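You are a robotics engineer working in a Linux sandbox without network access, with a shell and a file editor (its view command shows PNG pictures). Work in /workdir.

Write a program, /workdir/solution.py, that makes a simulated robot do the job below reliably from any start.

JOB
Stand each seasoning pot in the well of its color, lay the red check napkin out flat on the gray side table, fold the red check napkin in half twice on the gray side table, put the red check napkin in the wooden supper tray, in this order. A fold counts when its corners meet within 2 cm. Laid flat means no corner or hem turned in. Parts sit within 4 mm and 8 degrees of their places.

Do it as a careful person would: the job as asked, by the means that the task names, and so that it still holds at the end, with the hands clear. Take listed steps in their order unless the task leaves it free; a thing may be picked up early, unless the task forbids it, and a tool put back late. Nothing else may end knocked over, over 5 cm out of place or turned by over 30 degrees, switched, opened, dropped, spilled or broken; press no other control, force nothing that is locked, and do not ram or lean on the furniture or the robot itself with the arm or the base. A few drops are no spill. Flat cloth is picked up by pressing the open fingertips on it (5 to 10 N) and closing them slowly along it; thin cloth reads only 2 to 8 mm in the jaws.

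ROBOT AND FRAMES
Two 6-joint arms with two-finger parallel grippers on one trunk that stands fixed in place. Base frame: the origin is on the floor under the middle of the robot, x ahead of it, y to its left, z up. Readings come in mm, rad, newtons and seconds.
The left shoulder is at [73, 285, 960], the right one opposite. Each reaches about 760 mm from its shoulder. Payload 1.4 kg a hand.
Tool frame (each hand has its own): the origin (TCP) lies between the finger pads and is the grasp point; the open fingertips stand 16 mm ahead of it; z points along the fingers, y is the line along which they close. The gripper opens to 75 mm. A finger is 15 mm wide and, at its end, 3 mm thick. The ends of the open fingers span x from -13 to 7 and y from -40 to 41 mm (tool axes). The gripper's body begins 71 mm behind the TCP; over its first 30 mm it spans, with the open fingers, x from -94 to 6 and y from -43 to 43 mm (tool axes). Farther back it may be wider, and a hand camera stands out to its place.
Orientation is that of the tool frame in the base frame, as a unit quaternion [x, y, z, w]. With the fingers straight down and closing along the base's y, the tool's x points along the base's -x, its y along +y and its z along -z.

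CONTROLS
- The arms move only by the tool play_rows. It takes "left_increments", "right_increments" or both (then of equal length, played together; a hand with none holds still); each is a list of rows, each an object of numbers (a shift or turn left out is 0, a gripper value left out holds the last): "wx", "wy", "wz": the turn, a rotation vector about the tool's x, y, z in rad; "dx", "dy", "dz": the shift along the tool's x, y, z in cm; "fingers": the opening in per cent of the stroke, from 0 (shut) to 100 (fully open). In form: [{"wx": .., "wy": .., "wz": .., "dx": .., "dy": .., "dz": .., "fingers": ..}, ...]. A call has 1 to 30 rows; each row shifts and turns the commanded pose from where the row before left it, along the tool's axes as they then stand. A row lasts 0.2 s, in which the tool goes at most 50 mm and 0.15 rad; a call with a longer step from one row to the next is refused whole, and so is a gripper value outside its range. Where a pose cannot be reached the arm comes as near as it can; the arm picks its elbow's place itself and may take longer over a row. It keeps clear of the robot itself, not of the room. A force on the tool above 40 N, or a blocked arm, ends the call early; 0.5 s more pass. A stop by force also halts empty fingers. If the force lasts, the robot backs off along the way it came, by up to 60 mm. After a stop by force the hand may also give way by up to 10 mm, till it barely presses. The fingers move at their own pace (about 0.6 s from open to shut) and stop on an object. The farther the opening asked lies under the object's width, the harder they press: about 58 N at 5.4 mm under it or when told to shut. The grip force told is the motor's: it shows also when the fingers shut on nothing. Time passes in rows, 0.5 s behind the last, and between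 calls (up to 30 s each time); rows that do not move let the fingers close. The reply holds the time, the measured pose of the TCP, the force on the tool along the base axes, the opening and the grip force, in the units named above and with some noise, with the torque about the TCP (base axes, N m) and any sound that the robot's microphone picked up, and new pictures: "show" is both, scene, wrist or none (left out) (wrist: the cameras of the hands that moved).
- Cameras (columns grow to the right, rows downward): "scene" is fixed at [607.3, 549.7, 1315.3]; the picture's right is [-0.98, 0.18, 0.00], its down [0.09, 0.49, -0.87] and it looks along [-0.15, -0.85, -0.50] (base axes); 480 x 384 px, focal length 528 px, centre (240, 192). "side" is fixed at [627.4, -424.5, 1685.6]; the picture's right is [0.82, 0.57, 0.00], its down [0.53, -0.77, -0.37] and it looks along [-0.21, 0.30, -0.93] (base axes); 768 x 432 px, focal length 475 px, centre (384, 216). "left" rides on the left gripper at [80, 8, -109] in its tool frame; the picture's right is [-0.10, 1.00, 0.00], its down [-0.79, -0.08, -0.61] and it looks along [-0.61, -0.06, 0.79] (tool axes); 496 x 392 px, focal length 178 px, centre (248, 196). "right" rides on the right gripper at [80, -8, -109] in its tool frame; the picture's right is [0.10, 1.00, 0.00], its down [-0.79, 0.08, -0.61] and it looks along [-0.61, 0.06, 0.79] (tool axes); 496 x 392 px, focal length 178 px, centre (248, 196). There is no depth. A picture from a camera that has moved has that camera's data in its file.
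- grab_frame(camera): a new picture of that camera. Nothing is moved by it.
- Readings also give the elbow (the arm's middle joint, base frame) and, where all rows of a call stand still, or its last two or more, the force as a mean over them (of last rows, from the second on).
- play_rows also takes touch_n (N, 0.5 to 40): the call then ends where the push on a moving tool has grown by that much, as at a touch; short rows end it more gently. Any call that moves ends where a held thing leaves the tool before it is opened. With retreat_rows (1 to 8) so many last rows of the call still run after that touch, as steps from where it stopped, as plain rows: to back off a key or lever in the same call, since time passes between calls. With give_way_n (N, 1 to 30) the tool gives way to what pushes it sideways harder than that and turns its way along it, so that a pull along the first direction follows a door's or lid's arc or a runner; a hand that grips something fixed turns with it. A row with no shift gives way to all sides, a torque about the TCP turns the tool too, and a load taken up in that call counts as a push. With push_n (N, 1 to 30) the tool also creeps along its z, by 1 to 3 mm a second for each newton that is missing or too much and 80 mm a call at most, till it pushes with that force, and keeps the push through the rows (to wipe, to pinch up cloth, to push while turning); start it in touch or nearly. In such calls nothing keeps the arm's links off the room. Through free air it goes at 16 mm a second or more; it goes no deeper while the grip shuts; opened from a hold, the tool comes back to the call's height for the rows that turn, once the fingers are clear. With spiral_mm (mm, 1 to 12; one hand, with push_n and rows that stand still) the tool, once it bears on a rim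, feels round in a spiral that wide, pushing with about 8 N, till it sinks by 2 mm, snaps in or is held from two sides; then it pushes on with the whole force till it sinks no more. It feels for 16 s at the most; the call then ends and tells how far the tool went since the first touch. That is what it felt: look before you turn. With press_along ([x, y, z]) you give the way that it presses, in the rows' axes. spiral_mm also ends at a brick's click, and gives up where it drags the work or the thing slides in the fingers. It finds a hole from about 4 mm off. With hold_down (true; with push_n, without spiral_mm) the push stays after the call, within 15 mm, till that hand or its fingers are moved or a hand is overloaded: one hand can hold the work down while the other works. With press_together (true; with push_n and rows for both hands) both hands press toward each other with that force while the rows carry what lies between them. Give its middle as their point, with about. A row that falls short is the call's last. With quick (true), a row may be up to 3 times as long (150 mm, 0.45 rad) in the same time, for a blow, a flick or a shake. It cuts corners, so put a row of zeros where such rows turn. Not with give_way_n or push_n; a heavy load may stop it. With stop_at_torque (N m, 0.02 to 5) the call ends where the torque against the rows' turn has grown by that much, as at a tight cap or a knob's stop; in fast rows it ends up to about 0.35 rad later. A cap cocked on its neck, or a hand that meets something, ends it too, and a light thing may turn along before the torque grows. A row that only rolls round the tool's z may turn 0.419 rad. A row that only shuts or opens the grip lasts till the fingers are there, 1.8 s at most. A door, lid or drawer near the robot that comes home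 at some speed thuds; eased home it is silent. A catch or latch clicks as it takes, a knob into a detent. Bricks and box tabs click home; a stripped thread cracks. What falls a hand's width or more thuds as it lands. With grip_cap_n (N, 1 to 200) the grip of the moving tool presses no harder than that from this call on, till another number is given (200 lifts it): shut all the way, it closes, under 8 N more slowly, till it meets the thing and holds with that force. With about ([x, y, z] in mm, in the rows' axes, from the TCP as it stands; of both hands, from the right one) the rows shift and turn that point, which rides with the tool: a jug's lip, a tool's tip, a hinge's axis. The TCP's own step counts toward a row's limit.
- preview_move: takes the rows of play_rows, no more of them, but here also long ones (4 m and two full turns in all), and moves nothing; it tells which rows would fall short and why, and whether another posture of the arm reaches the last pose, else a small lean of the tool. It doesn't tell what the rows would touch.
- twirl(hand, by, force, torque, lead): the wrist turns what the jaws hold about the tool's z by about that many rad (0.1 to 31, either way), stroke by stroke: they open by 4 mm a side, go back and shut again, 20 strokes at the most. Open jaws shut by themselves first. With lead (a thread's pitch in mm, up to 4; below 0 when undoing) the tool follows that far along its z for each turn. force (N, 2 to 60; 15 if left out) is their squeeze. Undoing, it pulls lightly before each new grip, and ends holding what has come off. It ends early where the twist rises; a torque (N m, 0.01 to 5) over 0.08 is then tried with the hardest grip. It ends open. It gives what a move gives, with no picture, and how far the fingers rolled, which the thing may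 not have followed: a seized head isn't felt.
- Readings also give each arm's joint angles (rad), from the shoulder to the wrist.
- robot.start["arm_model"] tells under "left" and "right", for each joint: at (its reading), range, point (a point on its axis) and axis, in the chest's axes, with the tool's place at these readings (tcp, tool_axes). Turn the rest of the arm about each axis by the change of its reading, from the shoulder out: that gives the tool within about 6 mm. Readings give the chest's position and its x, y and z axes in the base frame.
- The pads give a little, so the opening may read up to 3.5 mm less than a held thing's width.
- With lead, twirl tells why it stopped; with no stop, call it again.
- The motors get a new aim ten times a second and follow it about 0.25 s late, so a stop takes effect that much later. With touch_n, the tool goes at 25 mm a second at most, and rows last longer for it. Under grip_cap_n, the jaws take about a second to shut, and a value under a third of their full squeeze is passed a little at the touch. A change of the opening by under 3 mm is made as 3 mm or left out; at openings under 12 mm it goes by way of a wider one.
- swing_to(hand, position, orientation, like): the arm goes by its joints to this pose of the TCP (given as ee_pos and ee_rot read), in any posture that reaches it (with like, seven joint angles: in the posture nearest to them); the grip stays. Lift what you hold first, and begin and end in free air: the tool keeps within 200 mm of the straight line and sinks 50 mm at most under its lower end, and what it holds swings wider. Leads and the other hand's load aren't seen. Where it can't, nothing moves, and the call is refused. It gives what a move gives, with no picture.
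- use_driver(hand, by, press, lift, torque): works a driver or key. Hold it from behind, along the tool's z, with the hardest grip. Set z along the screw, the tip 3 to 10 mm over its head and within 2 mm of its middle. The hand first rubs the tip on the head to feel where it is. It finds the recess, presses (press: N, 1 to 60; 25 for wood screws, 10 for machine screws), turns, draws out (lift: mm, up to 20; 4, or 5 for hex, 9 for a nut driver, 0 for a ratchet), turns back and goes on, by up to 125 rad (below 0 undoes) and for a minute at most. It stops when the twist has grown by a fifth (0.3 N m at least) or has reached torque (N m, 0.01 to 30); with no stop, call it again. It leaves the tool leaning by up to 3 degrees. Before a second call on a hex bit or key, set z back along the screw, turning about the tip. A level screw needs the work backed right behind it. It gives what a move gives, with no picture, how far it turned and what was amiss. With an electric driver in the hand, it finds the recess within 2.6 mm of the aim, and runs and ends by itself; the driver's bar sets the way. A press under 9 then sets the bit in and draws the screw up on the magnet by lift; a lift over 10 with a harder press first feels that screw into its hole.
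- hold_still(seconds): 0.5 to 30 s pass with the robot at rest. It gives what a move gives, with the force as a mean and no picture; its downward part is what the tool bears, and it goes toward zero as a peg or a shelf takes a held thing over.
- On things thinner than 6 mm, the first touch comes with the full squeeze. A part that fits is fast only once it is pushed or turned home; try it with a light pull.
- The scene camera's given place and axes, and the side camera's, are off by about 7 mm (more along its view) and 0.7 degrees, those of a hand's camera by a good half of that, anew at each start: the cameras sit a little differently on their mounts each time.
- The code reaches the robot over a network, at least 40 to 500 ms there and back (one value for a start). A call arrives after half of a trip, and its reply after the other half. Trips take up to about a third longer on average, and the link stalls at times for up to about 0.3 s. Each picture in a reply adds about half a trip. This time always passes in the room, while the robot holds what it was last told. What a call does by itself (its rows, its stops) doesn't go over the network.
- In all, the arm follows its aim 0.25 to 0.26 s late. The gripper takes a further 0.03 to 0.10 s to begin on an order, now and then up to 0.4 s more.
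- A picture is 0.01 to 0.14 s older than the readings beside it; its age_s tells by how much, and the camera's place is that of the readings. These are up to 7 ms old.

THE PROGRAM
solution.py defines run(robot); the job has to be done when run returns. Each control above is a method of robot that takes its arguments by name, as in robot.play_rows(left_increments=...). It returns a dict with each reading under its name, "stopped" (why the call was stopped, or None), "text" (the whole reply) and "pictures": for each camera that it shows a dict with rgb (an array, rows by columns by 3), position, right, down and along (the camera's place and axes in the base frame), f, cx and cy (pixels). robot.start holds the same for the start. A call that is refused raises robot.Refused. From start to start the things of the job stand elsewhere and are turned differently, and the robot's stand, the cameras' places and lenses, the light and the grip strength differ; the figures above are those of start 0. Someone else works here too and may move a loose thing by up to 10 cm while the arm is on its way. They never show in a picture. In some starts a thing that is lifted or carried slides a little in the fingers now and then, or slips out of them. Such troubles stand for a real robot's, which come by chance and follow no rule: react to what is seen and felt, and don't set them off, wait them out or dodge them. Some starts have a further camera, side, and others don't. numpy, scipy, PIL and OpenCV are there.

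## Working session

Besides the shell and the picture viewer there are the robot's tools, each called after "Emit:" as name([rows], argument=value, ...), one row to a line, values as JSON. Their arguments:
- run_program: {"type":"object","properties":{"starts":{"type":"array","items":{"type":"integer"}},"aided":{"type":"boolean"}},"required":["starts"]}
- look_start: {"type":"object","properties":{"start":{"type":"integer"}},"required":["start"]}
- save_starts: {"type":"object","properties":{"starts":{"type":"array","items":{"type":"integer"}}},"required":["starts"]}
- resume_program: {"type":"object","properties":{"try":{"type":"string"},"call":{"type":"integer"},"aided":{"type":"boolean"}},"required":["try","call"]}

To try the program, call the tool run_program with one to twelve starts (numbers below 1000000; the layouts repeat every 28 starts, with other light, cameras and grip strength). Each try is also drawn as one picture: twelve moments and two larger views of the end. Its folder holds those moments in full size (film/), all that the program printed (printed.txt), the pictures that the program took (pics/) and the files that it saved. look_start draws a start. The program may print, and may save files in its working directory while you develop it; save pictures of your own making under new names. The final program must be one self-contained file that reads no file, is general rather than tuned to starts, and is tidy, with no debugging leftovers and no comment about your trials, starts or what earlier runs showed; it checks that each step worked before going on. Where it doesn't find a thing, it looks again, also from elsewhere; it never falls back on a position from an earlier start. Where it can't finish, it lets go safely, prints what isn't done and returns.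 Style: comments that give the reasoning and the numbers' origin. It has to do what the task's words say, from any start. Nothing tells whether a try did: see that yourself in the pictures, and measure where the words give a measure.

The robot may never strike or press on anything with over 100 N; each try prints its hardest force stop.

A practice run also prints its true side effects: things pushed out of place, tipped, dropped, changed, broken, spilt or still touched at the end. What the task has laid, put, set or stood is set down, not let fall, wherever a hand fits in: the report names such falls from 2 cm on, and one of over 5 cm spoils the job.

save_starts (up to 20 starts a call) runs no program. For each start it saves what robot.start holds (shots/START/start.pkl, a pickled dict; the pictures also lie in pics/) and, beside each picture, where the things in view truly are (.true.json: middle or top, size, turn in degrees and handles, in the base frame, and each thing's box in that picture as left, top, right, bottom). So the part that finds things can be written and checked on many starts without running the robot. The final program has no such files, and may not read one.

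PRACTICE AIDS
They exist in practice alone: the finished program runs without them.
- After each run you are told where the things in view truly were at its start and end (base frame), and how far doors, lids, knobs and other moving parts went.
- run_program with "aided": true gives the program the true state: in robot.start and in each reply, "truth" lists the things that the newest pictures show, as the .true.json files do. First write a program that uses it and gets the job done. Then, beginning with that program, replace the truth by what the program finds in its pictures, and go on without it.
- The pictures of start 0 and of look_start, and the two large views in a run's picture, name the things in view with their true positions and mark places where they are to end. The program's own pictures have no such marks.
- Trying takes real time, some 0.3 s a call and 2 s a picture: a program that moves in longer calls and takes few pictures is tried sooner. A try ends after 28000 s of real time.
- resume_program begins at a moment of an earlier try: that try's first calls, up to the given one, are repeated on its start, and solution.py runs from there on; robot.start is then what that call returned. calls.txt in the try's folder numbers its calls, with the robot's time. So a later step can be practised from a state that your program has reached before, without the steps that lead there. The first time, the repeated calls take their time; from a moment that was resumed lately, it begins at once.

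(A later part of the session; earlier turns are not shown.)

```bash
cd /workdir; cat src/60_clothsight.py src/70_clothmoves.py
```

```text
# ---------------------------------------------------------- seeing the napkin
CHECK, CHECKS = 14.8, 20   # the napkin has 20 by 20 checks: red where two stripes cross, pink on one, white on none


def disc(pixels):
    return cv2.getStructuringElement(cv2.MORPH_ELLIPSE, (pixels, pixels))


class Sight:
    """A level region seen from above, each point in the view that looks down on it most steeply."""

    def __init__(self, views, low, high, z):
        # The two hands' views disagree by some mm, so only those of the last hand are joined.
        planes = [Map(view, low, high, z, 1.5) for view in views if view.name == views[-1].name]
        self.plane, self.xy = planes[0], planes[0].xy
        merit = np.array([cv2.erode(plane.seen, disc(5)) / (1 + (plane.lean(self.xy) ** 2).sum(2)) for plane in planes])
        best = merit.argmax(0)[None, ..., None]
        self.rgb = np.take_along_axis(np.array([plane.rgb for plane in planes]), best, 0)[0]
        self.seen = (merit.max(0) > 0).astype(np.float32)
        u, v = chroma(cv2.GaussianBlur(self.rgb, (0, 0), 0.7))
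        # Red has u near 1.3, and pink a third of that; both less in a glaring light. Wood is yellower.
        tinted = (u > 0.22) & (v < 0.28) & (self.seen > 0)
        red = np.percentile(u[tinted], 80) if tinted.any() else 1.3
        tinted = (u > np.clip(0.19 * red, 0.13, 0.22)) & (v < 0.28) & (self.seen > 0)
        closed = cv2.morphologyEx(np.pad(tinted, 20).astype(np.uint8), cv2.MORPH_CLOSE, disc(19))[20:-20, 20:-20]
        self.reddish = cv2.morphologyEx(closed, cv2.MORPH_OPEN, disc(5))
        count, labels, stats, _ = cv2.connectedComponentsWithStats(self.reddish)
        self.cloth = (labels == 1 + stats[1:, 4].argmax() if count > 1 else labels > 0).astype(np.float32)
        self.points = self.xy[self.cloth > 0]
        self.area = len(self.points) * 1.5 ** 2
        # The number of stripes at each point.
        red = np.percentile(u[self.cloth > 0], 88) if self.area else 1.3
        self.stripes = (np.interp(u / red, [0.06, 0.33, 0.9], [0, 1, 2]) * tinted.any() * (v < 0.35) * self.seen).astype(np.float32)
        places, reds = junctions(self)
        self.patches, self.checked = patches(self, places, reds), len(places) > 20   # a heap has 50 junctions; reddish wood has up to 5
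        # Raised cloth is displaced differently in each view, which breaks the checks where two of them meet.
        self.parts = [Sight([view], low, high, z) for view in views if len(views) > 1]

    def read(self, layer, xy):
        return self.plane.read(layer, np.asarray(xy)[..., :2])

    def reach(self, point, direction):
        """How far the napkin goes on from this point."""
        return (self.read(self.cloth, point[:2] + np.arange(0, 250, 0.5)[:, None] * unit(direction[:2])) > 0.5).sum() / 2

    def shift_in(self, view, point, guess=np.zeros(3), most=13):
        """How far the cloth round `point` lies from here in another view, and how badly the two match.
        The pattern repeats after two checks, so only at a corner can it be sought more than one check from the `guess`."""
        near = Sight([view], point + guess - 60, point + guess + 60, self.plane.z)
        weight = near.seen * np.exp(-0.5 * ((near.xy - (point + guess)[:2]) ** 2).sum(2) / 25 ** 2)
        shifts = guess[:2] + np.mgrid[-most:most + 1, -most:most + 1].reshape(2, -1).T
        misfit = np.array([(weight * (near.stripes - self.read(self.stripes, near.xy - shift)) ** 2).sum()
                           for shift in shifts]) / (weight.sum() + 1e-6)
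        return at(shifts[misfit < misfit.min() + 0.01].mean(0), 0), misfit.min()

    def outline(self, point, along, out):
        """Points of the napkin's outline from `point` on, 5 mm apart, until it turns off by 35 degrees."""
        offsets = [0.0] * 5
        for s in range(5, 300, 5):
            across = offsets[-1] + np.arange(-12, 13)
            inside = self.read(self.cloth, point + s * along + across[:, None] * out) > 0.5
            offset = across[0] + inside.sum()
            if not inside[:3].all() or inside[-3:].any() or abs(offset - offsets[-5]) > 17:
                break
            offsets.append(offset)
        return point + 5 * np.arange(len(offsets) - 4)[:, None] * along + np.array(offsets[4:])[:, None] * out


def junctions(sight):
    """Places where a red, a white and two pink checks meet, and the direction to the red one."""
    step = sight.plane.step
    grid = np.mgrid[-7:8, -7:8].transpose(1, 2, 0) * step
    window = (np.linalg.norm(grid, axis=2) < 10.6).astype(np.float32)
    window /= window.sum()
    level = sight.stripes - 1
    angles = np.arange(0, 360, 10)
    misfit = []
    for angle in angles:
        pattern = np.tanh(grid @ rot_z(np.radians(angle - 45))[:2, :2] / 2.5).mean(2).astype(np.float32)
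        misfit.append((window * pattern ** 2).sum() - 2 * cv2.filter2D(level, -1, window * pattern))
    misfit = np.array(misfit) + cv2.filter2D(level ** 2, -1, window)
    least = misfit.min(0)
    i, j = np.nonzero((least < 0.14) & (least == cv2.erode(least, disc(11))))
    # Places and directions between the samples come from weighted means round each minimum.
    weight = np.exp(-misfit / 0.03).astype(np.float32)
    sums = [cv2.blur(layer, (5, 5))[i, j] for layer in
            (weight.sum(0), weight.sum(0)[..., None] * sight.xy, np.tensordot(weight, circle(36), (0, 0)))]
    places, reds = sums[1] / sums[0][:, None], unit(sums[2])
    # At a hem the table passes for a white check, but not for a pink one.
    across = 8 * reds[:, ::-1] * [-1, 1]
    true = np.minimum(sight.read(sight.stripes, places + across), sight.read(sight.stripes, places - across)) > 0.45
    return places[true], reds[true]


STEPS = np.array([[1, 0], [0, 1], [-1, 0], [0, -1]])


def linked(places, reds):
    """Which junctions are neighbours. Only the sides of whole checks count, so that a link
    does not jump from one layer of cloth to another that happens to lie alike."""
    way = places[None] - places[:, None]
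    along = unit(way)
    slant = (along * reds[:, None]).sum(2)
    mirrored = reds[:, None] - 2 * slant[..., None] * along   # a neighbour's red check is the mirror image
    links = ((abs(np.linalg.norm(way, axis=2) - CHECK) < 4.5) & (abs(abs(slant) - 0.69) < 0.23)
             & ((mirrored * reds[None]).sum(2) > 0.9))
    links = (links & links.T).astype(np.float32)
    diagonal = (links @ links == 2) & ~np.eye(len(places), dtype=bool)
    return (links > 0) & (diagonal.astype(np.float32) @ links > 0)


class Patch:
    """A piece of the napkin whose checks can be followed without a break. `nodes` holds, for each
    junction's column and row, its place and the directions of rising columns and rows there.
    `hems` holds, for each of the STEPS, the junctions in the last line before a hem."""

    def __init__(self, sight, places, reds, links, seed, taken):
        self.nodes = {}
        queue = [((0, 0), seed)]
        for index, k in queue:
            if index not in self.nodes and not taken[k]:
                axes = rot_z(np.radians(bearing(reds[k]) - bearing((-1.0) ** np.array(index))))[:2, :2].T
                self.nodes[index], taken[k] = (places[k], axes), True
                queue += [(tuple(index + STEPS[(STEPS @ axes @ (places[j] - places[k])).argmax()]), j)
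                          for j in np.flatnonzero(links[k])]
        self.hems = []
        for out in STEPS:
            last = [index for index in self.nodes if tuple(index + out) not in self.nodes
                    and abs(self.hem_depth(sight, index, out) - CHECK) < 4.5]
            lines = [out @ index for index in last]
            self.hems.append([index for index in last if out @ index == max(lines, key=lines.count)])

    def lines(self):
        """For each of the STEPS, how many of them lead to the last line of junctions."""
        return np.array([out @ hem[0] if hem else max(out @ index for index in self.nodes)
                         for out, hem in zip(STEPS, self.hems)])

    def frame(self, heading):
        """The middle's column and row, and the step that leads towards `heading`."""
        lines = self.lines()
        middle = (lines[:2] - lines[2:]) / 2
        return middle, STEPS[(STEPS @ self.around(middle, 5)[1] @ towards(heading)[:2]).argmax()]

    def steps_across(self, step):
        """The number of steps from the first line of junctions to the last one."""
        return self.lines()[STEPS @ step != 0].sum()

    def around(self, index, reach=2.0):
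        """The place at this column and row, which need not be whole, and the steps to the next ones."""
        offsets = np.array(list(self.nodes)) - index
        weight = 1 / (1 + ((offsets / reach) ** 2).sum(1, keepdims=True)) ** 2
        places = np.array([place for place, _ in self.nodes.values()])
        fit = np.linalg.lstsq(weight * np.c_[np.ones(len(offsets)), offsets], weight * places, rcond=None)[0]
        return fit[0], fit[1:]

    def shows(self, sight, index, out):
        """Whether there is cloth at this column and row, unlike the table farther `out`. Of all checks the pink
        ones differ least from the table, by 0.22, and the table differs from itself by up to 0.12."""
        point, steps = self.around(index)
        grid = np.mgrid[-1:2:2, -1:2:2].reshape(2, -1).T * 0.75
        here, beyond = (np.log(1 + sight.read(sight.rgb, p + grid).mean(0)) for p in (point, point + 18 * unit(out @ steps)))
        return np.linalg.norm(here - beyond) > 0.16

    def hem_depth(self, sight, index, out):
        """How far beyond a junction, in the grid's direction `out`, the checks end on the bare table; or 0."""
        place, axes = self.nodes[index]
        red = (-1.0) ** np.array(index)   # towards the stripes
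        along = (red * (out == 0)) @ axes
        depths = np.arange(3, 28.0)
        lines = place + depths[:, None, None] * (out @ axes) + CHECK / 2 * np.array([[-1], [0.7], [1], [1.3]]) * along
        stripes = sight.read(sight.stripes, lines)
        plain, striped, level = stripes[:, 0], stripes[:, 1:].mean(1), 1 + (red @ out > 0)
        if (sight.read(sight.seen, lines).min() < 0.9 or max(striped[-7:].mean(), plain[-7:].mean()) > 0.25
                or abs(striped[:7].mean() - level) > 0.5 or abs(plain[:7].mean() - level + 1) > 0.45):
            return 0
        return depths[3] + (striped[3:] > 0.4 * striped[2:7].mean()).sum() - 0.5


def patches(sight, places, reds):
    """All patches, the largest first."""
    links = linked(places, reds)
    taken = ~links.any(1)
    found = [Patch(sight, places, reds, links, seed, taken) for seed in np.argsort(-links.sum(1)) if not taken[seed]]
    return sorted(found, key=lambda patch: -len(patch.nodes))


def lies_flat(sight):
    """All checks have to show, the outermost ones too: a corner or hem that is turned in leaves bare table there.
    A single one away from the corners may be lost in a shadow."""
    patch = sight.patches[0] if sight.patches else None
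    if not patch or len(patch.nodes) < 345 or any(patch.steps_across(step) != CHECKS - 2 for step in STEPS[:2]):
        return False
    middle, half = patch.frame(0)[0], (CHECKS - 1) / 2
    missing = [s for out, along in zip(STEPS, np.roll(STEPS, 1, 0)) for s in np.linspace(-half, half, CHECKS)
               if not patch.shows(sight, middle + half * out + s * along, out)]
    return len(missing) < 2 and all(abs(s) < half - 1 for s in missing)


def count_folds(sight):
    """How often the napkin is folded in half, as its upper layer and its area tell; None if it lies in any other way.
    There is room for two lines of junctions to be lost in a crease or over the table's edge."""
    if not sight.patches:
        return None
    patch, share = sight.patches[0], sight.area / (CHECK * CHECKS) ** 2
    sides = sorted(patch.steps_across(step) + 2 for step in STEPS[:2])
    for folds, due in enumerate(([20, 20], [10, 20], [10, 10])):
        if (abs(np.subtract(sides, due)).max() <= 2 and len(patch.nodes) > 0.78 * np.prod(np.subtract(sides, 1))
                and 0.87 < share * 2 ** folds < 1.1 + 0.1 * folds):
            return folds
    return None


def side_facing(sight, heading):
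    """The direction of the upper layer's side that faces about towards `heading`."""
    middle, step = sight.patches[0].frame(heading)
    return unit(at(step @ sight.patches[0].around(middle, 3)[1], 0))


def turned_by(before, after):
    """How far the twice folded napkin has turned between two sights. It has a red and a white corner, so all sides look different."""
    offsets, stripes = before.points - before.points.mean(0), before.stripes[before.cloth > 0]
    return min(range(-180, 180, 3), key=lambda turn: np.mean(
        (after.read(after.stripes, after.points.mean(0) + offsets @ rot_z(np.radians(turn))[:2, :2].T) - stripes) ** 2))


# ------------------------------------------------------------- handling cloth
TABLE_FRONT = -258.0      # in the room's frame, as are all places below
TIP = np.array([6.0, 0, 16])   # the end of the fingers' edge that touches first when the hand leans
CLOTH_Z = TABLE_Z + 3
# The orientations a hand may take, as heading, lean and tilt in the frame of the cloth it holds.
# The ridge that a pinch raises runs along that frame's x at the headings 0 and 180.
ANGLE_GRID = np.mgrid[-180:180:15, 4:69:8, -45:46:15].reshape(3, -1).T
TURNS = np.array([aim(heading, lean) @ rot_x(np.radians(tilt)) for heading, lean, tilt in ANGLE_GRID])
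HOVER = 80.0   # over the cloth, where a hand is clear of any heap
PINCH_OPENING = 44.0
BARRED = 1e4   # the cost of what cannot be done


def degrees_between(A, B):
    """The angles between all orientations of one stack and all of another."""
    return np.degrees(np.arccos(np.clip((A.reshape(-1, 9) @ B.reshape(-1, 9).T - 1) / 2, -1, 1)))


def tip(rig, hand):
    p, R = rig.tool(hand)
    return p + R @ TIP


def tip_pose(point, R):
    return point - R @ TIP, R


class Station:
    """A point on the way of one or both hands: where their fingertips are, how the cloth between
    the fingers is turned, and how much it matters that they don't twist it. The hands in `strokes` bear
    on the table, and need room along a straight stroke from there: upwards for a pinch, which takes
    both fingertips, or sideways for smoothing, which takes the one that goes ahead."""

    def __init__(self, tips, frame, care=1.0, strokes=()):
        self.tips, self.frame, self.care, self.strokes = tips, frame, care, dict(strokes)

    def choices(self, rig, hand, opening, margin):
        """The orientations that the arm reaches and that have room, their costs, and the arm's balls."""
        stroke, across = self.strokes.get(hand, np.zeros(3)), TURNS[:, :, 1] @ self.frame.T
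        if stroke[2]:
            k = np.flatnonzero((ANGLE_GRID[:, 2] == 0) & (ANGLE_GRID[:, 1] > 10))
        else:
            k, opening = np.flatnonzero((across @ stroke) * across[:, 2] < 1), 25
        points = [self.tips[hand] + s * self.strokes[hand] for s in (1, 0.5) if hand in self.strokes] + [self.tips[hand]]
        for point in points:
            p, R = tip_pose(point, self.frame @ TURNS[k])
            q = posture(hand, p - rig.cal.shift(hand, R), R)[0] - rig.cal.joint_error(hand, HOME_JOINTS)
            slack = np.minimum(q - JOINT_MIN, JOINT_MAX - q).min(1)
            reached = slack > 0.06 + margin / 150
            k, slack = k[reached], slack[reached]
        poses = [tip_pose(point, self.frame @ TURNS[k]) for point in points]
        gap = np.min([np.minimum(rig.clearance(hand, pose, opening), over_work(rig, hand_points(hand, pose, opening)))
                      for pose in poses], 0)
        twist, _, tilt = np.degrees(np.arcsin(TURNS[k, :, 1].T.clip(-1, 1)))
        lean = (ANGLE_GRID[k, 1] - 12) / 30
        cost = self.care * ((twist / 20) ** 2 + (tilt / 35) ** 2) + lean ** 2 + 5 * ramp(slack, 0.35, 0.08) + 4 * ramp(gap, 16, 4)
        balls = np.concatenate([arm_balls(hand, pose) for pose in poses[::-1]], -2)
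        return poses[0][1][gap > 4], cost[gap > 4], balls[gap > 4]


def over_work(rig, points):
    """The least gap between a hand's points and the tray's walls or, but for the fingers, the table."""
    u, v, z = np.moveaxis(within(rig.cal.tray, points), -1, 0)
    outside = np.maximum(abs(u) - TRAY_HALF[0], abs(v) - TRAY_HALF[1])
    inside = np.minimum(BAY_HALF[0] - abs(u - BAY[0]), BAY_HALF[1] - abs(v))
    over_table = np.maximum(z - CLOTH_Z, TABLE_FRONT - u)[..., FINGER_POINTS:]
    return np.minimum(np.max([outside, inside, z - TRAY_RIM_Z], 0).min(-1), over_table.min(-1))


def plan_way(rig, stations, opening, held=False, margin=0):
    """The cost and each hand's poses at all stations; None if there is no such way.
    With `held`, the way goes on from the hands' present orientations.

    Each hand's cheapest chain of orientations is found by dynamic programming. The hands take
    turns at it, each keeping clear of the other's last chain."""
    choices = {}
    for i in np.argsort([not station.strokes for station in stations], kind="stable"):
        for hand in stations[i].tips:
            choices[hand, i] = stations[i].choices(rig, hand, opening, margin)
            if not len(choices[hand, i][0]):
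                return None
    hands, chosen, costs = list(stations[-1].tips), {}, {}
    for hand in hands * len(hands):
        total, before, faced, back = np.zeros(1), rig.goal(hand)[1][None] if held else None, None, {}
        for i in [i for i, station in enumerate(stations) if hand in station.tips]:
            R, cost, balls = choices[hand, i]
            other = OTHER[hand], i
            if other in choices:
                # At first the other hand is only known to need room round its fingertips.
                theirs = choices[other][2]
                gap = gap_between(balls, theirs[chosen[other]] if other in chosen else theirs[0, :1] + [0, 0, 30, 15]) - margin
                cost = cost + 2 * ramp(gap, 15, 0) + np.maximum(-gap, 0) + BARRED * (gap < -6)
            turn = np.zeros((1, len(R))) if before is None else degrees_between(before, R)
            # A hand that is turned by half a turn looks as good as before, but it has wrung the cloth.
            facing = R[:, :, 1] @ stations[i].frame[:, 1] > 0
            wrung = before is not None and facing != (faced if back else before[:, :, 1] @ stations[i].frame[:, 1] > 0)[:, None]
            ways = total[:, None] + (turn / 25) ** 2 + BARRED * (turn > 55) + 500 * stations[i].care * wrung
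            back[i], total, before, faced = ways.argmin(0), ways.min(0) + cost, R, facing
        k, costs[hand] = total.argmin(), total.min()
        for i in reversed(back):
            chosen[hand, i], k = k, back[i][k]
    if max(costs.values()) > BARRED:
        return None
    return sum(costs.values()), [{hand: tip_pose(point, choices[hand, i][0][chosen[hand, i]])
                                  for hand, point in station.tips.items()} for i, station in enumerate(stations)]


def taking(tips, frame, care):
    """The stations for pinching these points, one hand after the other. The hand that holds already may lean aside."""
    stations, holding = [], {}
    for hand, point in tips.items():
        stations.append(Station({**holding, hand: point}, frame, 2 * care, {hand: HOVER * UP}))
        holding[hand] = point + 10 * UP
    return stations


def paths(way):
    return {hand: [poses[hand] for poses in way] for hand in way[0]}


def held_way(rig, stations, opening):
    """A way on from here for what the hands hold, which the robot itself agrees with; or None."""
    for margin in (0, 12, 24):
        plan = plan_way(rig, stations, opening, True, margin)
        if plan and rig.allows(paths(plan[1])):
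            return plan[1]
    return None


def follow(rig, way, step=20):
    """Go through these poses. If the cloth slips from one hand, the other still has to set it down."""
    while way:
        stopped = rig.move(paths(way), step=step)
        if not stopped:
            return
        if "left the tool" not in stopped:
            raise Trouble(stopped)
        far = [sum(np.linalg.norm(rig.tool(hand)[0] - poses[hand][0]) for hand in poses) for poses in way]
        way = way[min(np.argmin(far) + 1, len(way) - 1):]


def press_way(hand, point, R):
    """Leaning fingers skid outwards under a push straight down; a push that leans back as much doesn't."""
    out = outward(hand, point)
    return unit(-UP - sum(d * np.tan(share * np.arcsin(R[:, 2] @ d)) for d, share in ((out, 0.8), (np.cross(UP, out), 0.4))))


def press_cloth(rig, hands, rows, newtons, **options):
    """Play the same rows with these hands while they press on the table. Returns why they stopped early, or None."""
    turns = [rig.tool(hand)[1] for hand in hands]
    ways = [press_way(hand, tip(rig, hand), R) for hand, R in zip(hands, turns)]
    return rig.play({hand: rows for hand in hands}, push_n=-newtons * np.mean(ways, 0)[2],
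                    press_along=unit(sum(way @ R for way, R in zip(ways, turns))).tolist(), **options)


def holds_cloth(rig, hand):
    return 0.4 < rig.opening(hand) < 15   # empty fingers read 0, one thickness about 1


def touch(rig, hand, point, R, opening, newtons):
    """From above, press the open fingertips on this point of the cloth."""
    way = press_way(hand, point, R)
    near = tip_pose(point + 5 * way / way[2], R)
    rig.go({hand: [(near[0] + 25 * UP, R)]}, opening=opening)
    rig.go({hand: [near]}, step=12)
    rig.settle(hand, near, 1.5)
    press_cloth(rig, [hand], [{}] * 5, newtons)
    # The soft wrist comes to rest askew, and a finger that bears harder would drag the cloth from under the other.
    tilts = []
    for _ in range(4):
        now = rig.tool(hand)[1]
        tilt = now[2, 1] - R[2, 1]
        tilts.append(np.degrees(tilt))
        if abs(tilt) < np.radians(0.25):
            break
        turn = -tilt * np.cross(now[:, 1], UP) @ now
        press_cloth(rig, [hand], [dict(zip(("wx", "wy", "wz"), turn.clip(-0.08, 0.08))), {}], newtons, about=TIP.tolist())
    LOG('   pressed', hand, within(rig.room, point)[:2], ANGLES(R), tip(rig, hand) - point, 'tilts', np.array(tilts), rig.reading[hand + '_moment'])


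def work_fingers(rig, hands, opening, stride, newtons=None):
    """Bring the fingers to this opening by `stride` mm a row, pressing on the table if `newtons` is given.
    Cloth that buckles between them may pass for a thing that has left them, which ends the call."""
    for _ in range(4):
        start = min(max(rig.opening(hand) for hand in hands), 75)
        rows = [{"fingers": mm / 0.75} for mm in np.linspace(start, opening, 2 + int(abs(start - opening) / stride))[1:]]
        if not (press_cloth(rig, hands, rows, newtons) if newtons else rig.play({hand: rows for hand in hands})):
            return


def pinch(rig, hand, point, R, inward):
    """Press the fingertips on the cloth, shut them and lift a little. True if they hold it.
    The second attempt is firmer, and is made `inward` of the first."""
    for again in (0, 1):
        touch(rig, hand, point + again * inward, R, PINCH_OPENING + 6 * again, 6 + 3 * again)
        work_fingers(rig, [hand], 0, 12, 6 + 3 * again)
        rig.move({hand: [tip_pose(tip(rig, hand) + 8 * UP, R)]}, step=10)
        LOG('   pinched', tip(rig, hand) - point, 'w', rig.opening(hand), 't', rig.reading['t'])
        if holds_cloth(rig, hand):
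            return True
    return False


def take(rig, way, sight=None, inward=np.zeros(3)):
    """Pinch the cloth as planned by `taking`. With the `sight` that the plan rests on, each hand first looks
    from close by where its point really is. Returns the points taken; if one hand fails, both
    let go, and it returns None."""
    hands = list(way[-1])
    turns = {hand: poses[hand][1] for hand, poses in zip(hands, way)}
    points = {hand: poses[hand][0] + poses[hand][1] @ TIP for hand, poses in zip(hands, way)}
    for hand in hands[::-1] if sight else ():
        rig.travel(hand, tip_pose(points[hand] + HOVER * UP, turns[hand]), opening=PINCH_OPENING)
        shift, misfit = sight.shift_in(rig.look(hand), points[hand])
        LOG('   close', hand, shift[:2], round(misfit, 2))
        if misfit < 0.2:   # flat cloth matches to 0.05; what stands up does not match at all
            points[hand] = points[hand] + shift
        if hand != hands[0]:
            rig.park(hand)
    for i, hand in enumerate(hands):
        if i:
            follow(rig, [{hands[0]: tip_pose(points[hands[0]] + 10 * UP, way[1][hands[0]][1])}])
        rig.travel(hand, tip_pose(points[hand] + HOVER * UP, turns[hand]), opening=PINCH_OPENING)
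        if not (rig.allows({hand: [tip_pose(points[hand], turns[hand])]}) and pinch(rig, hand, points[hand], turns[hand], inward)):
            let_go(rig, hands[i::-1])
            return None
    return points


def let_go(rig, hands, opening=36):
    rig.grip({hand: opening for hand in hands})
    withdraw(rig, hands, 65)


def unpinch(rig, hand, stroke):
    """Press, ease the grip and slide along `stroke`, which draws the pinch's ridge flat."""
    press_cloth(rig, [hand], [{}] * 4, 5)
    slide = dict(zip(("dx", "dy", "dz"), stroke @ rig.tool(hand)[1] / 120))
    press_cloth(rig, [hand], [{"fingers": 14 / 0.75}] + 12 * [slide], 4)


def withdraw(rig, hands, opening=None):
    """Draw the fingers back along themselves, and up. On the way up they may open further, to shed cloth that clings."""
    for hand in hands:
        p, R = rig.tool(hand)
        wide = max(opening or 0, rig.opening(hand))
        ways = [[(first, R), (at(first - back * outward(hand, p), max(first[2], 835)), R)]
                for first in (p - 25 * R[:, 2] + 10 * UP, p + 30 * UP) for back in (0, 25, 60, -25)]
        way = max(ways, key=lambda way: min(min(rig.slack(hand, pose), rig.clearance(hand, pose, wide) / 30, 0.1) for pose in way))
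        rig.go({hand: way[:1]}, step=20)
        rig.go({hand: way[1:]}, step=15, opening=opening and min(wide, 75))


def sweep(rig, pin, out):
    """One fingertip pins the napkin here. The other is a little higher, and sweeps `out` over it as the hand opens.
    False if there is no room for that."""
    frame = rot_z(np.radians(bearing(out) - 90))
    way = cheapest(plan_way(rig, [Station({hand: pin + s * out}, frame, 100, {hand: HOVER * UP}) for s in (6, 37)], 75) for hand in SIDE)
    if not way or not len(on_table(rig, pin[None, :2])):
        return False
    (hand, (_, R)), = way[0].items()
    tilt = DEBUG_PICK(rig, [3, 1])
    R = rot(np.radians(tilt) * np.cross(out, UP)) @ R
    rig.park(OTHER[hand])
    rig.travel(hand, tip_pose(pin + 6 * out + HOVER * UP, R), opening=12)
    touch(rig, hand, pin + 6 * out, R, 12, 5)
    press_cloth(rig, [hand], [{"fingers": mm / 0.75, "dy": 0.35 * np.sign(out @ R[:, 1])} for mm in range(19, 76, 7)], 5)
    LOG('   swept', hand, ANGLES(R), tip(rig, hand) - pin - 37 * out, np.degrees(rig.tool(hand)[1][2, 1] * np.sign(out @ R[:, 1])))
    withdraw(rig, [hand])
    return True


def footprint(rig, sight):
    """Points of the table that have cloth on them. What stands up also hides the table behind it,
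    but another piece of table in each view."""
    solid = np.all([(part.reddish > 0) | (part.seen < 1) for part in [sight] + sight.parts], 0)
    return on_table(rig, sight.xy[solid & (sight.cloth > 0)])


def ahead(rig):
    return rot_z(rig.room[2])[:, 0]


def on_table(rig, points):
    return points[within(rig.room, np.c_[points, 0 * points[:, 0]])[:, 0] > TABLE_FRONT + 22]


def slide_way(rig, pins, centre, turn, goal):
    """The plan for sliding the napkin by these points, so that `centre` comes to `goal` and it turns by so many degrees."""
    line = bearing(pins["left"] - pins["right"])
    stations = [Station({hand: p + 70 * UP for hand, p in pins.items()}, rot_z(np.radians(line)), 0.5)]
    for s in np.linspace(0, 1, 3 + int(abs(turn) / 20)):
        tips = {hand: centre + s * (goal - centre) + rot_z(np.radians(s * turn)) @ (p - centre) for hand, p in pins.items()}
        stray = max([0] + [TABLE_FRONT + 24 - within(rig.room, p)[0] for p in tips.values() if s])
        stations.append(Station({hand: p + stray * ahead(rig) for hand, p in tips.items()}, rot_z(np.radians(line + s * turn)), 0.5))
    return plan_way(rig, stations, 10)


def slide(rig, way):
    """The cloth clings to two shut fingertips, and its layers to each other, better than to the table."""
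    depth, (above, *way) = {}, way
    for hand, (p, R) in way[0].items():
        rig.travel(hand, above[hand], opening=0)
        rig.go({hand: [(p + 8 * UP, R)]}, step=12)
        rig.settle(hand, (p + 8 * UP, R), 1.5)
        press_cloth(rig, [hand], [{}] * 6, 4)
        depth[hand] = CLOTH_Z - tip(rig, hand)[2] + 5   # the arm's give makes a steady push of this
        rig.move({hand: [(p + 15 * UP, R)]}, step=10)
    LOG('   slide', [(within(rig.room, p + R @ TIP)[:2].round().tolist(), ANGLES(R)) for p, R in way[0].values()], depth)
    follow(rig, [{hand: (p - depth[hand] * UP, R) for hand, (p, R) in poses.items()} for poses in way], step=8)
    # The soft arms lag behind under the table's friction.
    for _ in range(2):
        follow(rig, [{hand: (rig.goal(hand)[0] + at(p - rig.tool(hand)[0], 0), R) for hand, (p, R) in way[-1].items()}], step=5)
    LOG('   lag', [(way[-1][hand][0] - rig.tool(hand)[0]) for hand in SIDE])
    withdraw(rig, SIDE)
    return True


def cheapest(plans):
    plans = [plan for plan in plans if plan]
    LOG('   plans', [round(plan[0]) for plan in plans])
    return min(plans, key=lambda plan: plan[0])[1] if plans else None
```

```bash
cd /workdir; cat src/72_scoop.py src/80_fold.py src/85_napkin.py
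```

```text
# ------------------------------------------------- taking a hem by its faces
# A pinch leaves a ridge and a curled corner. But a hem that has been slid over the table's edge
# can be taken by its faces, and stays as smooth as it was.
OVERHANG = 18.0          # a longer end droops too steeply
INSET = 22.0              # of the fingers from the corners
SCOOP_OPENING = 73.0
NEAREST_EDGE = 212.0      # base x. The robot keeps the open fingers that far from its trunk, and 2 mm more per degree of tilt.


def abreast(rig, points, tilt, care):
    """A station for a hem that runs along the table's edge, with the fingers tilted towards the robot."""
    return Station(points, rot_z(rig.room[2]) @ rot_y(np.radians(tilt)) @ rot_z(np.pi / 2), care)


def carrying(rig, origins, way):
    """Stations along a way of (x, height, tilt), which counts from each hand's origin on the table."""
    return [abreast(rig, {hand: at(p, CLOTH_Z + z) + x * ahead(rig) for hand, p in origins.items()}, tilt, 2 + 4 * ramp(z, 60, 20))
            for x, z, tilt in way]


def on_line(rig, points, x):
    return {hand: place(rig.room, [x, within(rig.room, p)[1], CLOTH_Z]) for hand, p in points.items()}


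def scoop_point(rig, edge, tilt, x, z, opening):
    """The point between the fingertips when the outer one is at this x and z from the cloth's edge."""
    t = np.radians(-tilt)
    return edge + rot_z(rig.room[2]) @ [x + opening / 2 * np.cos(t), 0, z + opening / 2 * np.sin(t)]


def scoop_depth(tilt):
    """How low the outer fingertip gets: under the drooping end, if the inner one can stay over the table."""
    return -min(30, 0.88 * SCOOP_OPENING * np.sin(np.radians(-tilt)))


class Sheet:
    """The upper layer of the open or once folded napkin, when it lies lengthwise to the robot."""

    def __init__(self, rig, sight):
        self.sight, self.patch = sight, sight.patches[0]
        (self.middle, self.left), (_, self.ahead) = self.patch.frame(90), self.patch.frame(0)
        self.half_width = self.patch.steps_across(self.left) / 2 + 1
        self.insets = dict.fromkeys(SIDE, INSET)
        # Lines of junctions may be lost at either end. On the table the near end shows how far the cloth goes on.
        # Over the edge it droops out of sight, and is taken to overhang as it should, or more if nothing is lost at the far end.
        steps = self.patch.steps_across(self.ahead)
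        (first, way), (last, _) = (self.patch.around(self.middle + sign * steps / 2 * self.ahead) for sign in (-1, 1))
        way, inside = self.ahead @ way, within(rig.room, at(first, 0))[0] - TABLE_FRONT
        beyond = sight.reach(first, -way) if inside > 25 else inside + OVERHANG + 10 * (sight.reach(last, way) < 21)
        lost = np.clip(round(beyond / CHECK - 1), 0, max(CHECKS - 2 - steps, 0))
        self.middle = self.middle + (CHECKS / 2 - steps / 2 - 1 - lost) * self.ahead

    def abreast(self, depth):
        """A point for each hand, this deep in from the near end."""
        return {hand: at(self.patch.around(self.middle + (depth / CHECK - CHECKS / 2) * self.ahead
                                           + sign * (self.half_width - self.insets[hand] / CHECK) * self.left)[0], CLOTH_Z)
                for hand, sign in SIDE.items()}


class Scooping:
    """Taking the end of a `piece` of napkin with both hands, or first sliding it to where that can be done.
    The piece tells its points by `abreast`, the stations that follow by `onward`, and goes on by `carry`."""

    def __init__(self, rig, piece):
        self.rig, self.piece, self.edges = rig, piece, piece.abreast(0)
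        self.sliding = self.scooping = None
        # Where the end has to lie. A table that is close to the trunk leaves room for little overhang.
        self.x = max(TABLE_FRONT - OVERHANG, NEAREST_EDGE - rig.room[0])

    def plan_scoop(self, edges):
        """The cost, the fingers' tilt, how far they push the end back before they shut, and their orientations.
        Where the table is close to the trunk, the wrists have room for little tilt only."""
        rig = self.rig
        for tilt, push in ((-36, 0), (-28, 0), (-25, 0), (-21, 0), (-21, 10), (-15, 12), (-12, 20), (-5, 20)):
            if min(p[0] for p in edges.values()) < NEAREST_EDGE - 2 * tilt - 14:
                continue
            ends = [abreast(rig, {hand: scoop_point(rig, p, tilt, x, z, opening) for hand, p in edges.items()}, tilt, 3000)
                    for x, z, opening in ((-4, scoop_depth(tilt), SCOOP_OPENING), (17 + push, 3, 0))]
            plan = plan_way(rig, ends + self.piece.onward(rig, edges, push), 40)
            if plan and plan[0] < 400:
                return plan[0] + 3 * (max(tilt + 28, 0) + push), tilt, push, {hand: R for hand, (_, R) in plan[1][0].items()}
        return None

    def pins(self, depths):
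        """Points at one of these depths behind the edges by which the napkin can be slid, or None."""
        sight, chord = self.piece.sight, unit(self.edges["left"] - self.edges["right"])
        inner, pins = cv2.erode(sight.cloth, disc(13)), {}
        for hand, sign in SIDE.items():
            points = [self.piece.abreast(depth)[hand] - sign * more * chord for depth in depths for more in (0, 15, 30)]
            pins[hand] = next((p for p in points if sight.read(inner, p[None])[0] > 0.5 and len(on_table(self.rig, p[None, :2]))), None)
        return None if any(pin is None for pin in pins.values()) else pins

    def plan_return(self):
        """The way that draws the end back onto the table, which also straightens it. Cloth can be pulled, but not pushed."""
        middle = sum(self.edges.values()) / 2
        pins = filter(None, (self.pins(depths) for depths in ((240, 200, 160, 120, 80), (160, 120, 80))))
        return cheapest(slide_way(self.rig, points, middle, 0, middle + 45 * ahead(self.rig)) for points in pins)

    def plan(self):
        """Plan the next step, and return its cost."""
        rig, edges = self.rig, self.edges
        short = [within(rig.room, p)[0] - self.x for p in edges.values()]
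        if -10 < min(short) and max(short) < 7:
            self.scooping = self.plan_scoop(edges)
            if self.scooping:
                return self.scooping[0] / 3
        if max(short) < 12:   # so short a slide would only take up the slack
            self.sliding = self.plan_return()
            return 140 if self.sliding else BARRED
        chord, pins, best = edges["left"] - edges["right"], self.pins((60, 80, 45)), BARRED
        width, turn = np.linalg.norm(chord), wrap(bearing(ahead(rig)) + 90 - bearing(chord))
        if abs(turn) > 55 or not pins:
            return BARRED
        for y in (313, 335, 352) if width > 180 else (300, 340, 380):
            goals = {hand: place(rig.room, [self.x, y + sign * width / 2, CLOTH_Z]) for hand, sign in SIDE.items()}
            sliding = slide_way(rig, pins, sum(edges.values()) / 2, turn, sum(goals.values()) / 2)
            scooping = sliding and self.plan_scoop(goals)
            if scooping and sliding[0] + scooping[0] + 0.7 * abs(y - 313) < best:
                best, self.sliding = sliding[0] + scooping[0] + 0.7 * abs(y - 313), sliding[1]
        return best / 3 + 80 + 0.6 * abs(turn) if self.sliding else BARRED

    def scoop(self):
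        """Pass the outer fingers under the overhanging end, lift it on them and shut. True if both hands hold it."""
        rig, (_, tilt, push, turns) = self.rig, self.scooping
        edges, error = dict(self.edges), dict.fromkeys(SIDE, 0)
        low, last = scoop_depth(tilt), 21 + push - max(tilt + 28, 0) / 4

        def pose(hand, x, z, opening=SCOOP_OPENING):
            return tip_pose(scoop_point(rig, edges[hand], tilt, x, z, opening) + error[hand], turns[hand])

        def up_the_face(hand):
            face = TABLE_FRONT - within(rig.room, edges[hand])[0]
            # The end clings to the finger. Pushed in while it is low, it would be turned under.
            return [pose(hand, min(face - gap, most), max(z, low)) for gap, most, z in ((5, 14, low), (4, 14, -10), (3, 18, 2))]

        for hand in SIDE:
            rig.travel(hand, pose(hand, -2, 50), opening=SCOOP_OPENING)
            shift, misfit = self.piece.sight.shift_in(rig.look(hand), edges[hand] + 45 * ahead(rig))
            LOG('   close', hand, shift[:2], round(misfit, 2))
            # The slanting view misjudges the shift along the edge.
            edges[hand] = edges[hand] + (misfit < 0.25) * (shift @ ahead(rig)) * ahead(rig)
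            rig.go({hand: [pose(hand, -7, 8), pose(hand, -7, max(low, -8)), pose(hand, 3, low)]}, step=10)
            rig.settle(hand, pose(hand, 3, low), 1.2)
            error[hand] = rig.goal(hand)[0] - pose(hand, 3, low)[0]
        DEBUG_SYM(rig, 'low')
        rig.move({hand: up_the_face(hand) + [pose(hand, last, 5)] for hand in SIDE}, step=5)
        DEBUG_SYM(rig, 'up')
        if any(np.linalg.norm(rig.goal(hand)[0] - error[hand] - rig.tool(hand)[0]) > 8 for hand in SIDE):
            LOG('OP caught')
            return False   # a finger has caught on the table's edge
        for opening in (45, 25, 10, 0):
            rig.move({hand: [pose(hand, last, 5, opening)] for hand in SIDE}, step=5, opening=opening)
        work_fingers(rig, SIDE, 0, 5)
        DEBUG_SYM(rig, 'shut')
        return all(holds_cloth(rig, hand) for hand in SIDE)

    def run(self):
        """False if the end could not be taken."""
        rig = self.rig
        LOG('OP', 'scoop' + type(self.piece).__name__ if self.scooping else 'slide', [within(rig.room, p)[:2].round().tolist() for p in self.edges.values()], self.scooping and (round(self.scooping[0]), self.scooping[1:3], [ANGLES(R) for R in self.scooping[3].values()]))
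        if not self.scooping:
            return slide(rig, self.sliding)
        way = self.scoop() and held_way(rig, self.piece.onward(rig, {hand: tip(rig, hand) for hand in SIDE}, self.scooping[2]), 20)
        if not way:
            LOG('OP undo')
            let_go(rig, SIDE, max(30, rig.opening("left")))
            rig.park_both()
            way = self.plan_return()
            if way:
                slide(rig, way)
            return False
        self.piece.carry(rig, way)
        let_go(rig, SIDE, 14)
        return True


# --------------------------------------------------------- folding the napkin
# The ways of the fingertips (x, height, tilt of the fingers towards the robot). Going up, they draw the
# far end within reach. Going down, x counts from that end, and the last stretch is steep, so that
# the lower half is not dragged along.
FOLD_RISE = ((-256, 60, -15), (-260, 158, -5), (-232, 138, 0))
FOLD_DESCENT = ((-100, 88, 15), (-60, 52, 28), (-40, 26, 35), (-35, 6, 35))
FAR_END = -88.0
# In the second fold the inner layer has the shorter way round the crease, and gains 11 mm on the outer one.
# The first fold leaves that layer half of this behind, which is to its right.
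FOLD_AIMS = {1: (6.0, -3.0), 2: (2.0, 6.0)}
STRIP_MIDDLE, SQUARE_MIDDLE = (-112, 340), (-82, 317)


class Folding(Sheet):
    """A sheet whose near end is to be laid on its far one."""

    def onward(self, rig, points, push):
        return carrying(rig, on_line(rig, points, push), FOLD_RISE) + carrying(rig, on_line(rig, points, FAR_END), FOLD_DESCENT)

    def far_end(self, rig):
        """Where each hand has to go to meet the far end. Each looks for itself, which cancels most of its errors."""
        ends, tips = self.abreast(CHECK * CHECKS), on_line(rig, {hand: tip(rig, hand) for hand in SIDE}, FAR_END)
        shifts = {}
        for hand in SIDE:
            shift, misfit = self.sight.shift_in(rig.look(hand), ends[hand], tips[hand] - ends[hand], 28)
            LOG('   far', hand, within(rig.room, ends[hand] + shift), misfit)
            if misfit < 0.2:
                shifts[hand] = shift
        ends = {hand: end + shifts.get(hand, shifts.get(OTHER[hand], tips[hand] - end)) for hand, end in ends.items()}
        # The hands keep their distance.
        aside = np.mean([within(rig.room, ends[hand])[1] - within(rig.room, tips[hand])[1] for hand in SIDE])
        aim = at(FOLD_AIMS[1 if self.half_width > 7 else 2], 0)
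        return {hand: place(rig.room, aim + [within(rig.room, ends[hand])[0], within(rig.room, tips[hand])[1] + aside, CLOTH_Z])
                for hand in SIDE}

    def carry(self, rig, way):
        """Carry the near end over to the far one."""
        follow(rig, way[:len(FOLD_RISE)], step=12)
        DEBUG_SYM(rig, 'apex')
        way = held_way(rig, carrying(rig, self.far_end(rig), FOLD_DESCENT), 20) or way[len(FOLD_RISE):]
        follow(rig, way[:-1], step=10)
        DEBUG_SYM(rig, 'over')
        errors = {hand: way[-2][hand][0] - rig.tool(hand)[0] for hand in SIDE}
        LOG('   errors', errors, [ANGLES(R) for p, R in way[-1].values()])
        follow(rig, [{hand: (p + errors[hand], R) for hand, (p, R) in way[-1].items()}], step=6)
        DEBUG_SYM(rig, 'down')


def fold(rig, sight):
    """One step towards the next fold. False if it cannot be made."""
    scooping = Scooping(rig, Folding(rig, sight))
    return scooping.plan() < BARRED and scooping.run()


def swivel(rig, sight, lines, margin, turn, goal):
    """Slide the napkin by its ends in one of the directions `lines`. False if that is out of reach."""
    inner = on_table(rig, sight.xy[cv2.erode(sight.cloth, disc(int(margin * 4 / 3)), borderValue=0) > 0])
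    pairs = [{hand: at(inner[(SIDE[hand] * inner @ towards(line)[:2]).argmax()], CLOTH_Z) for hand in SIDE}
             for line in lines if len(inner)]
    way = cheapest(slide_way(rig, pins, at(sight.points.mean(0), CLOTH_Z), turn, place(rig.room, at(goal, CLOTH_Z))) for pins in pairs)
    return way and slide(rig, way)


def turn_strip(rig, sight):
    """Bring the once folded napkin's length in line with the table's depth, by its leading corners."""
    patch = sight.patches[0]
    middle, left = patch.frame(90)
    lengthwise = left if patch.steps_across(left) > 13 else -patch.frame(0)[1]
    line = bearing(lengthwise @ patch.around(middle, 5)[1]) % 360
    LOG('OP turn', round(line))
    return swivel(rig, sight, [line + 45, line + 25], 34, 180 + np.degrees(rig.room[2]) - line, STRIP_MIDDLE)


def turn_square(rig, sight, turn):
    """Turn the folded napkin under the open fingertips of one hand."""
    hand, centre, goal = "right", at(sight.points.mean(0), CLOTH_Z + 6), place(rig.room, at(SQUARE_MIDDLE, CLOTH_Z + 6))
    ways = [[tip_pose(centre + s * (goal - centre), aim(first + s * turn, lean)) for s in np.linspace(0, 1, 10)]
            for first in range(-150, 60, 10) for lean in (3, 10, 18)]
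    way = max(ways, key=lambda way: min(min(rig.slack(hand, pose), rig.clearance(hand, pose) / 60, 0.4) for pose in way) + way[0][1][2, 2] * -1)
    LOG('OP spin', turn, ANGLES(way[0][1]), min(rig.slack(hand, pose) for pose in way))
    rig.travel(hand, (way[0][0] + 70 * UP, way[0][1]), opening=72)
    touch(rig, hand, centre, way[0][1], 72, 5)
    sunk = way[0][0][2] - rig.tool(hand)[0][2] + 5
    rig.move({hand: [(way[0][0] + 12 * UP, way[0][1])]}, step=10)
    follow(rig, [{hand: (p - sunk * UP, R)} for p, R in way], step=9)
    withdraw(rig, [hand])
    return True


def to_tray(rig, sight, out, bite=35.0):
    """Take the folded napkin by the middle of its last crease, which faces `out`, and draw it over the rim into the tray.
    It stays low, so that its layers keep their hold on each other."""
    hand, opening, centre = "right", bite + 10, at(sight.points.mean(0), CLOTH_Z + 1)
    start = centre + (sight.reach(centre, out) - bite + opening / 2) * out
    (x, y, _), first = within(rig.cal.tray, start), bearing(out) - np.degrees(rig.cal.tray[2])
    # Each step has x, y, height, the way that the crease faces and the fingers' tilt.
    steps = [(x + 10, y - 10, 12, first, 12), (BAY[0] - 15, 230, 12, -45, 25), (BAY[0] + 8, 195, 15, -70, 25)]
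    steps += [(BAY[0] + more, y, z, -90, tilt) for more, y, z, tilt in
              ((8, 160, 22, 25), (5, 128, 34, 25), (0, 70, 34, 25), (0, 0, 26, 25), (0, -50, 18, 18), (0, -66, 12, 18))]
    stations = [Station({hand: place(rig.cal.tray, [x, y, CLOTH_Z + z])},
                        rot_z(np.radians(heading) + rig.cal.tray[2]) @ rot_y(np.radians(tilt)) @ rot_z(np.pi / 2), 5)
                for x, y, z, heading, tilt in steps]
    plan = plan_way(rig, [Station({hand: start}, rot_z(np.radians(bearing(out) + 90)), 100, {hand: 50 * UP})] + stations, opening)
    LOG('OP tray', x, y, first, plan and (round(plan[0]), [ANGLES(p[hand][1]) for p in plan[1]]))
    if not plan:
        return False
    R = plan[1][0][hand][1]
    rig.travel(hand, tip_pose(start + 70 * UP, R), opening=opening)
    touch(rig, hand, start, R, opening, 6)
    work_fingers(rig, [hand], 0, 8, 6)
    LOG('   w', rig.opening(hand))
    DEBUG_SYM(rig, 'pinched')
    taken = holds_cloth(rig, hand)
    if taken:
        follow(rig, plan[1][1:], step=12)
    DEBUG_SYM(rig, 'in')
    let_go(rig, [hand], 24)
    return taken


def survey_bay(rig):
    """The tray's large compartment, and the table up to a hand's width before it."""
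    poses = [rig.vantage("right", place(rig.cal.tray, BAY + offset), 950, heading, 5) for offset, heading in (([0, 50, 0], 10), ([20, -20, 0], 0))]
    rig.grip({"right": 75})
    views = [rig.look_from("right", pose) for pose in poses if pose]
    rig.park("right")
    return Sight(views, *(place(rig.cal.tray, BAY + corner) for corner in ([-112, -125, 0], [125, 190, 0])), TRAY_FLOOR_Z + 5)


def lies_in_bay(rig, sight):
    inside = abs(within(rig.cal.tray, np.c_[sight.points, 0 * sight.points[:, 0]]) - BAY)[:, :2] < BAY_HALF + 5
    return count_folds(sight) == 2 and inside.all(1).mean() > 0.97


# ------------------------------------------------------------------- the job
PATIENCE = 8        # steps without a new fold after which the napkin is spread afresh; a failed one counts twice
TIME_LIMIT = 5000   # s


class Napkin:
    """The napkin's way from the heap into the tray. Each step begins with a new look, which also checks the step before."""

    def __init__(self, rig):
        self.rig, self.spreader = rig, Spreader(rig)
        self.folds = None    # since it was last seen lying flat; None if it has to be spread
        self.steps = 0       # since `folds` last changed
        self.crease = None   # the bearing of the second crease, and the sight in which it has that

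    def judge(self, sight):
        folds = count_folds(sight)
        if self.spreader.smoothed and lies_flat(sight):
            folds = 0
        elif self.folds is None or folds not in (self.folds, self.folds + 1):
            folds = None
        self.steps = self.steps + 1 if folds == self.folds else 0
        self.folds = folds if self.steps < PATIENCE else None
        if self.folds == 2:
            heading = self.crease[0] + turned_by(self.crease[1], sight) if self.steps else 180
            self.crease = bearing(side_facing(sight, heading)), sight
        if self.folds is not None:
            self.spreader.smoothed = False
        if self.folds:
            self.spreader = Spreader(self.rig)

    def step(self):
        """True once it lies folded in the tray."""
        rig = self.rig
        sight = survey_cloth(rig)
        DEBUG_STATE(rig, self, sight)
        if not sight.checked or sight.area < 0.08 * (CHECK * CHECKS) ** 2:
            sight = survey_bay(rig)
            DEBUG_STATE(rig, self, sight, 'bay')
            if self.folds == 2 and lies_in_bay(rig, sight):
                return True
            self.folds = None
            if not (sight.checked and fetch(rig, sight)):
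                raise Trouble("the napkin is not to be seen, or out of reach")
            return False
        self.judge(sight)
        DEBUG_JUDGED(rig, self, sight)
        if self.folds is None:
            self.spreader.step(sight)
        elif not self.advance(sight):
            self.steps += 1
            self.spreader.patience -= 2
            self.folds = self.folds or None   # a missed hem may have been turned in
        return False

    def advance(self, sight):
        """False if the next step could not be made."""
        rig, patch = self.rig, sight.patches[0]
        if self.folds < 2:
            lengthwise = patch.steps_across(patch.frame(0)[1]) > 13
            return fold(rig, sight) if lengthwise else turn_strip(rig, sight)
        # The hand draws the napkin by its crease, so that has to face the tray.
        facing = wrap(self.crease[0] - np.degrees(rig.cal.tray[2]))
        if -110 < facing < -32 and self.steps != 5:
            return to_tray(rig, sight, towards(self.crease[0]))
        return turn_square(rig, sight, wrap(-45 - facing))


def stow_napkin(rig):
    napkin, troubles = Napkin(rig), 0
    while rig.reading["t"] < TIME_LIMIT and troubles < 5 and not DEBUG_LATE(napkin):
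        try:
            if napkin.step():
                return
            troubles = max(troubles - 0.5, 0)
        except Trouble as trouble:
            DEBUG_TROUBLE(trouble)
            troubles += 1
            napkin.steps += 1
            set_down(rig)
    raise Trouble("the napkin is not " + {None: "laid flat", 0: "folded", 1: "folded twice", 2: "in the tray"}[napkin.folds])
```

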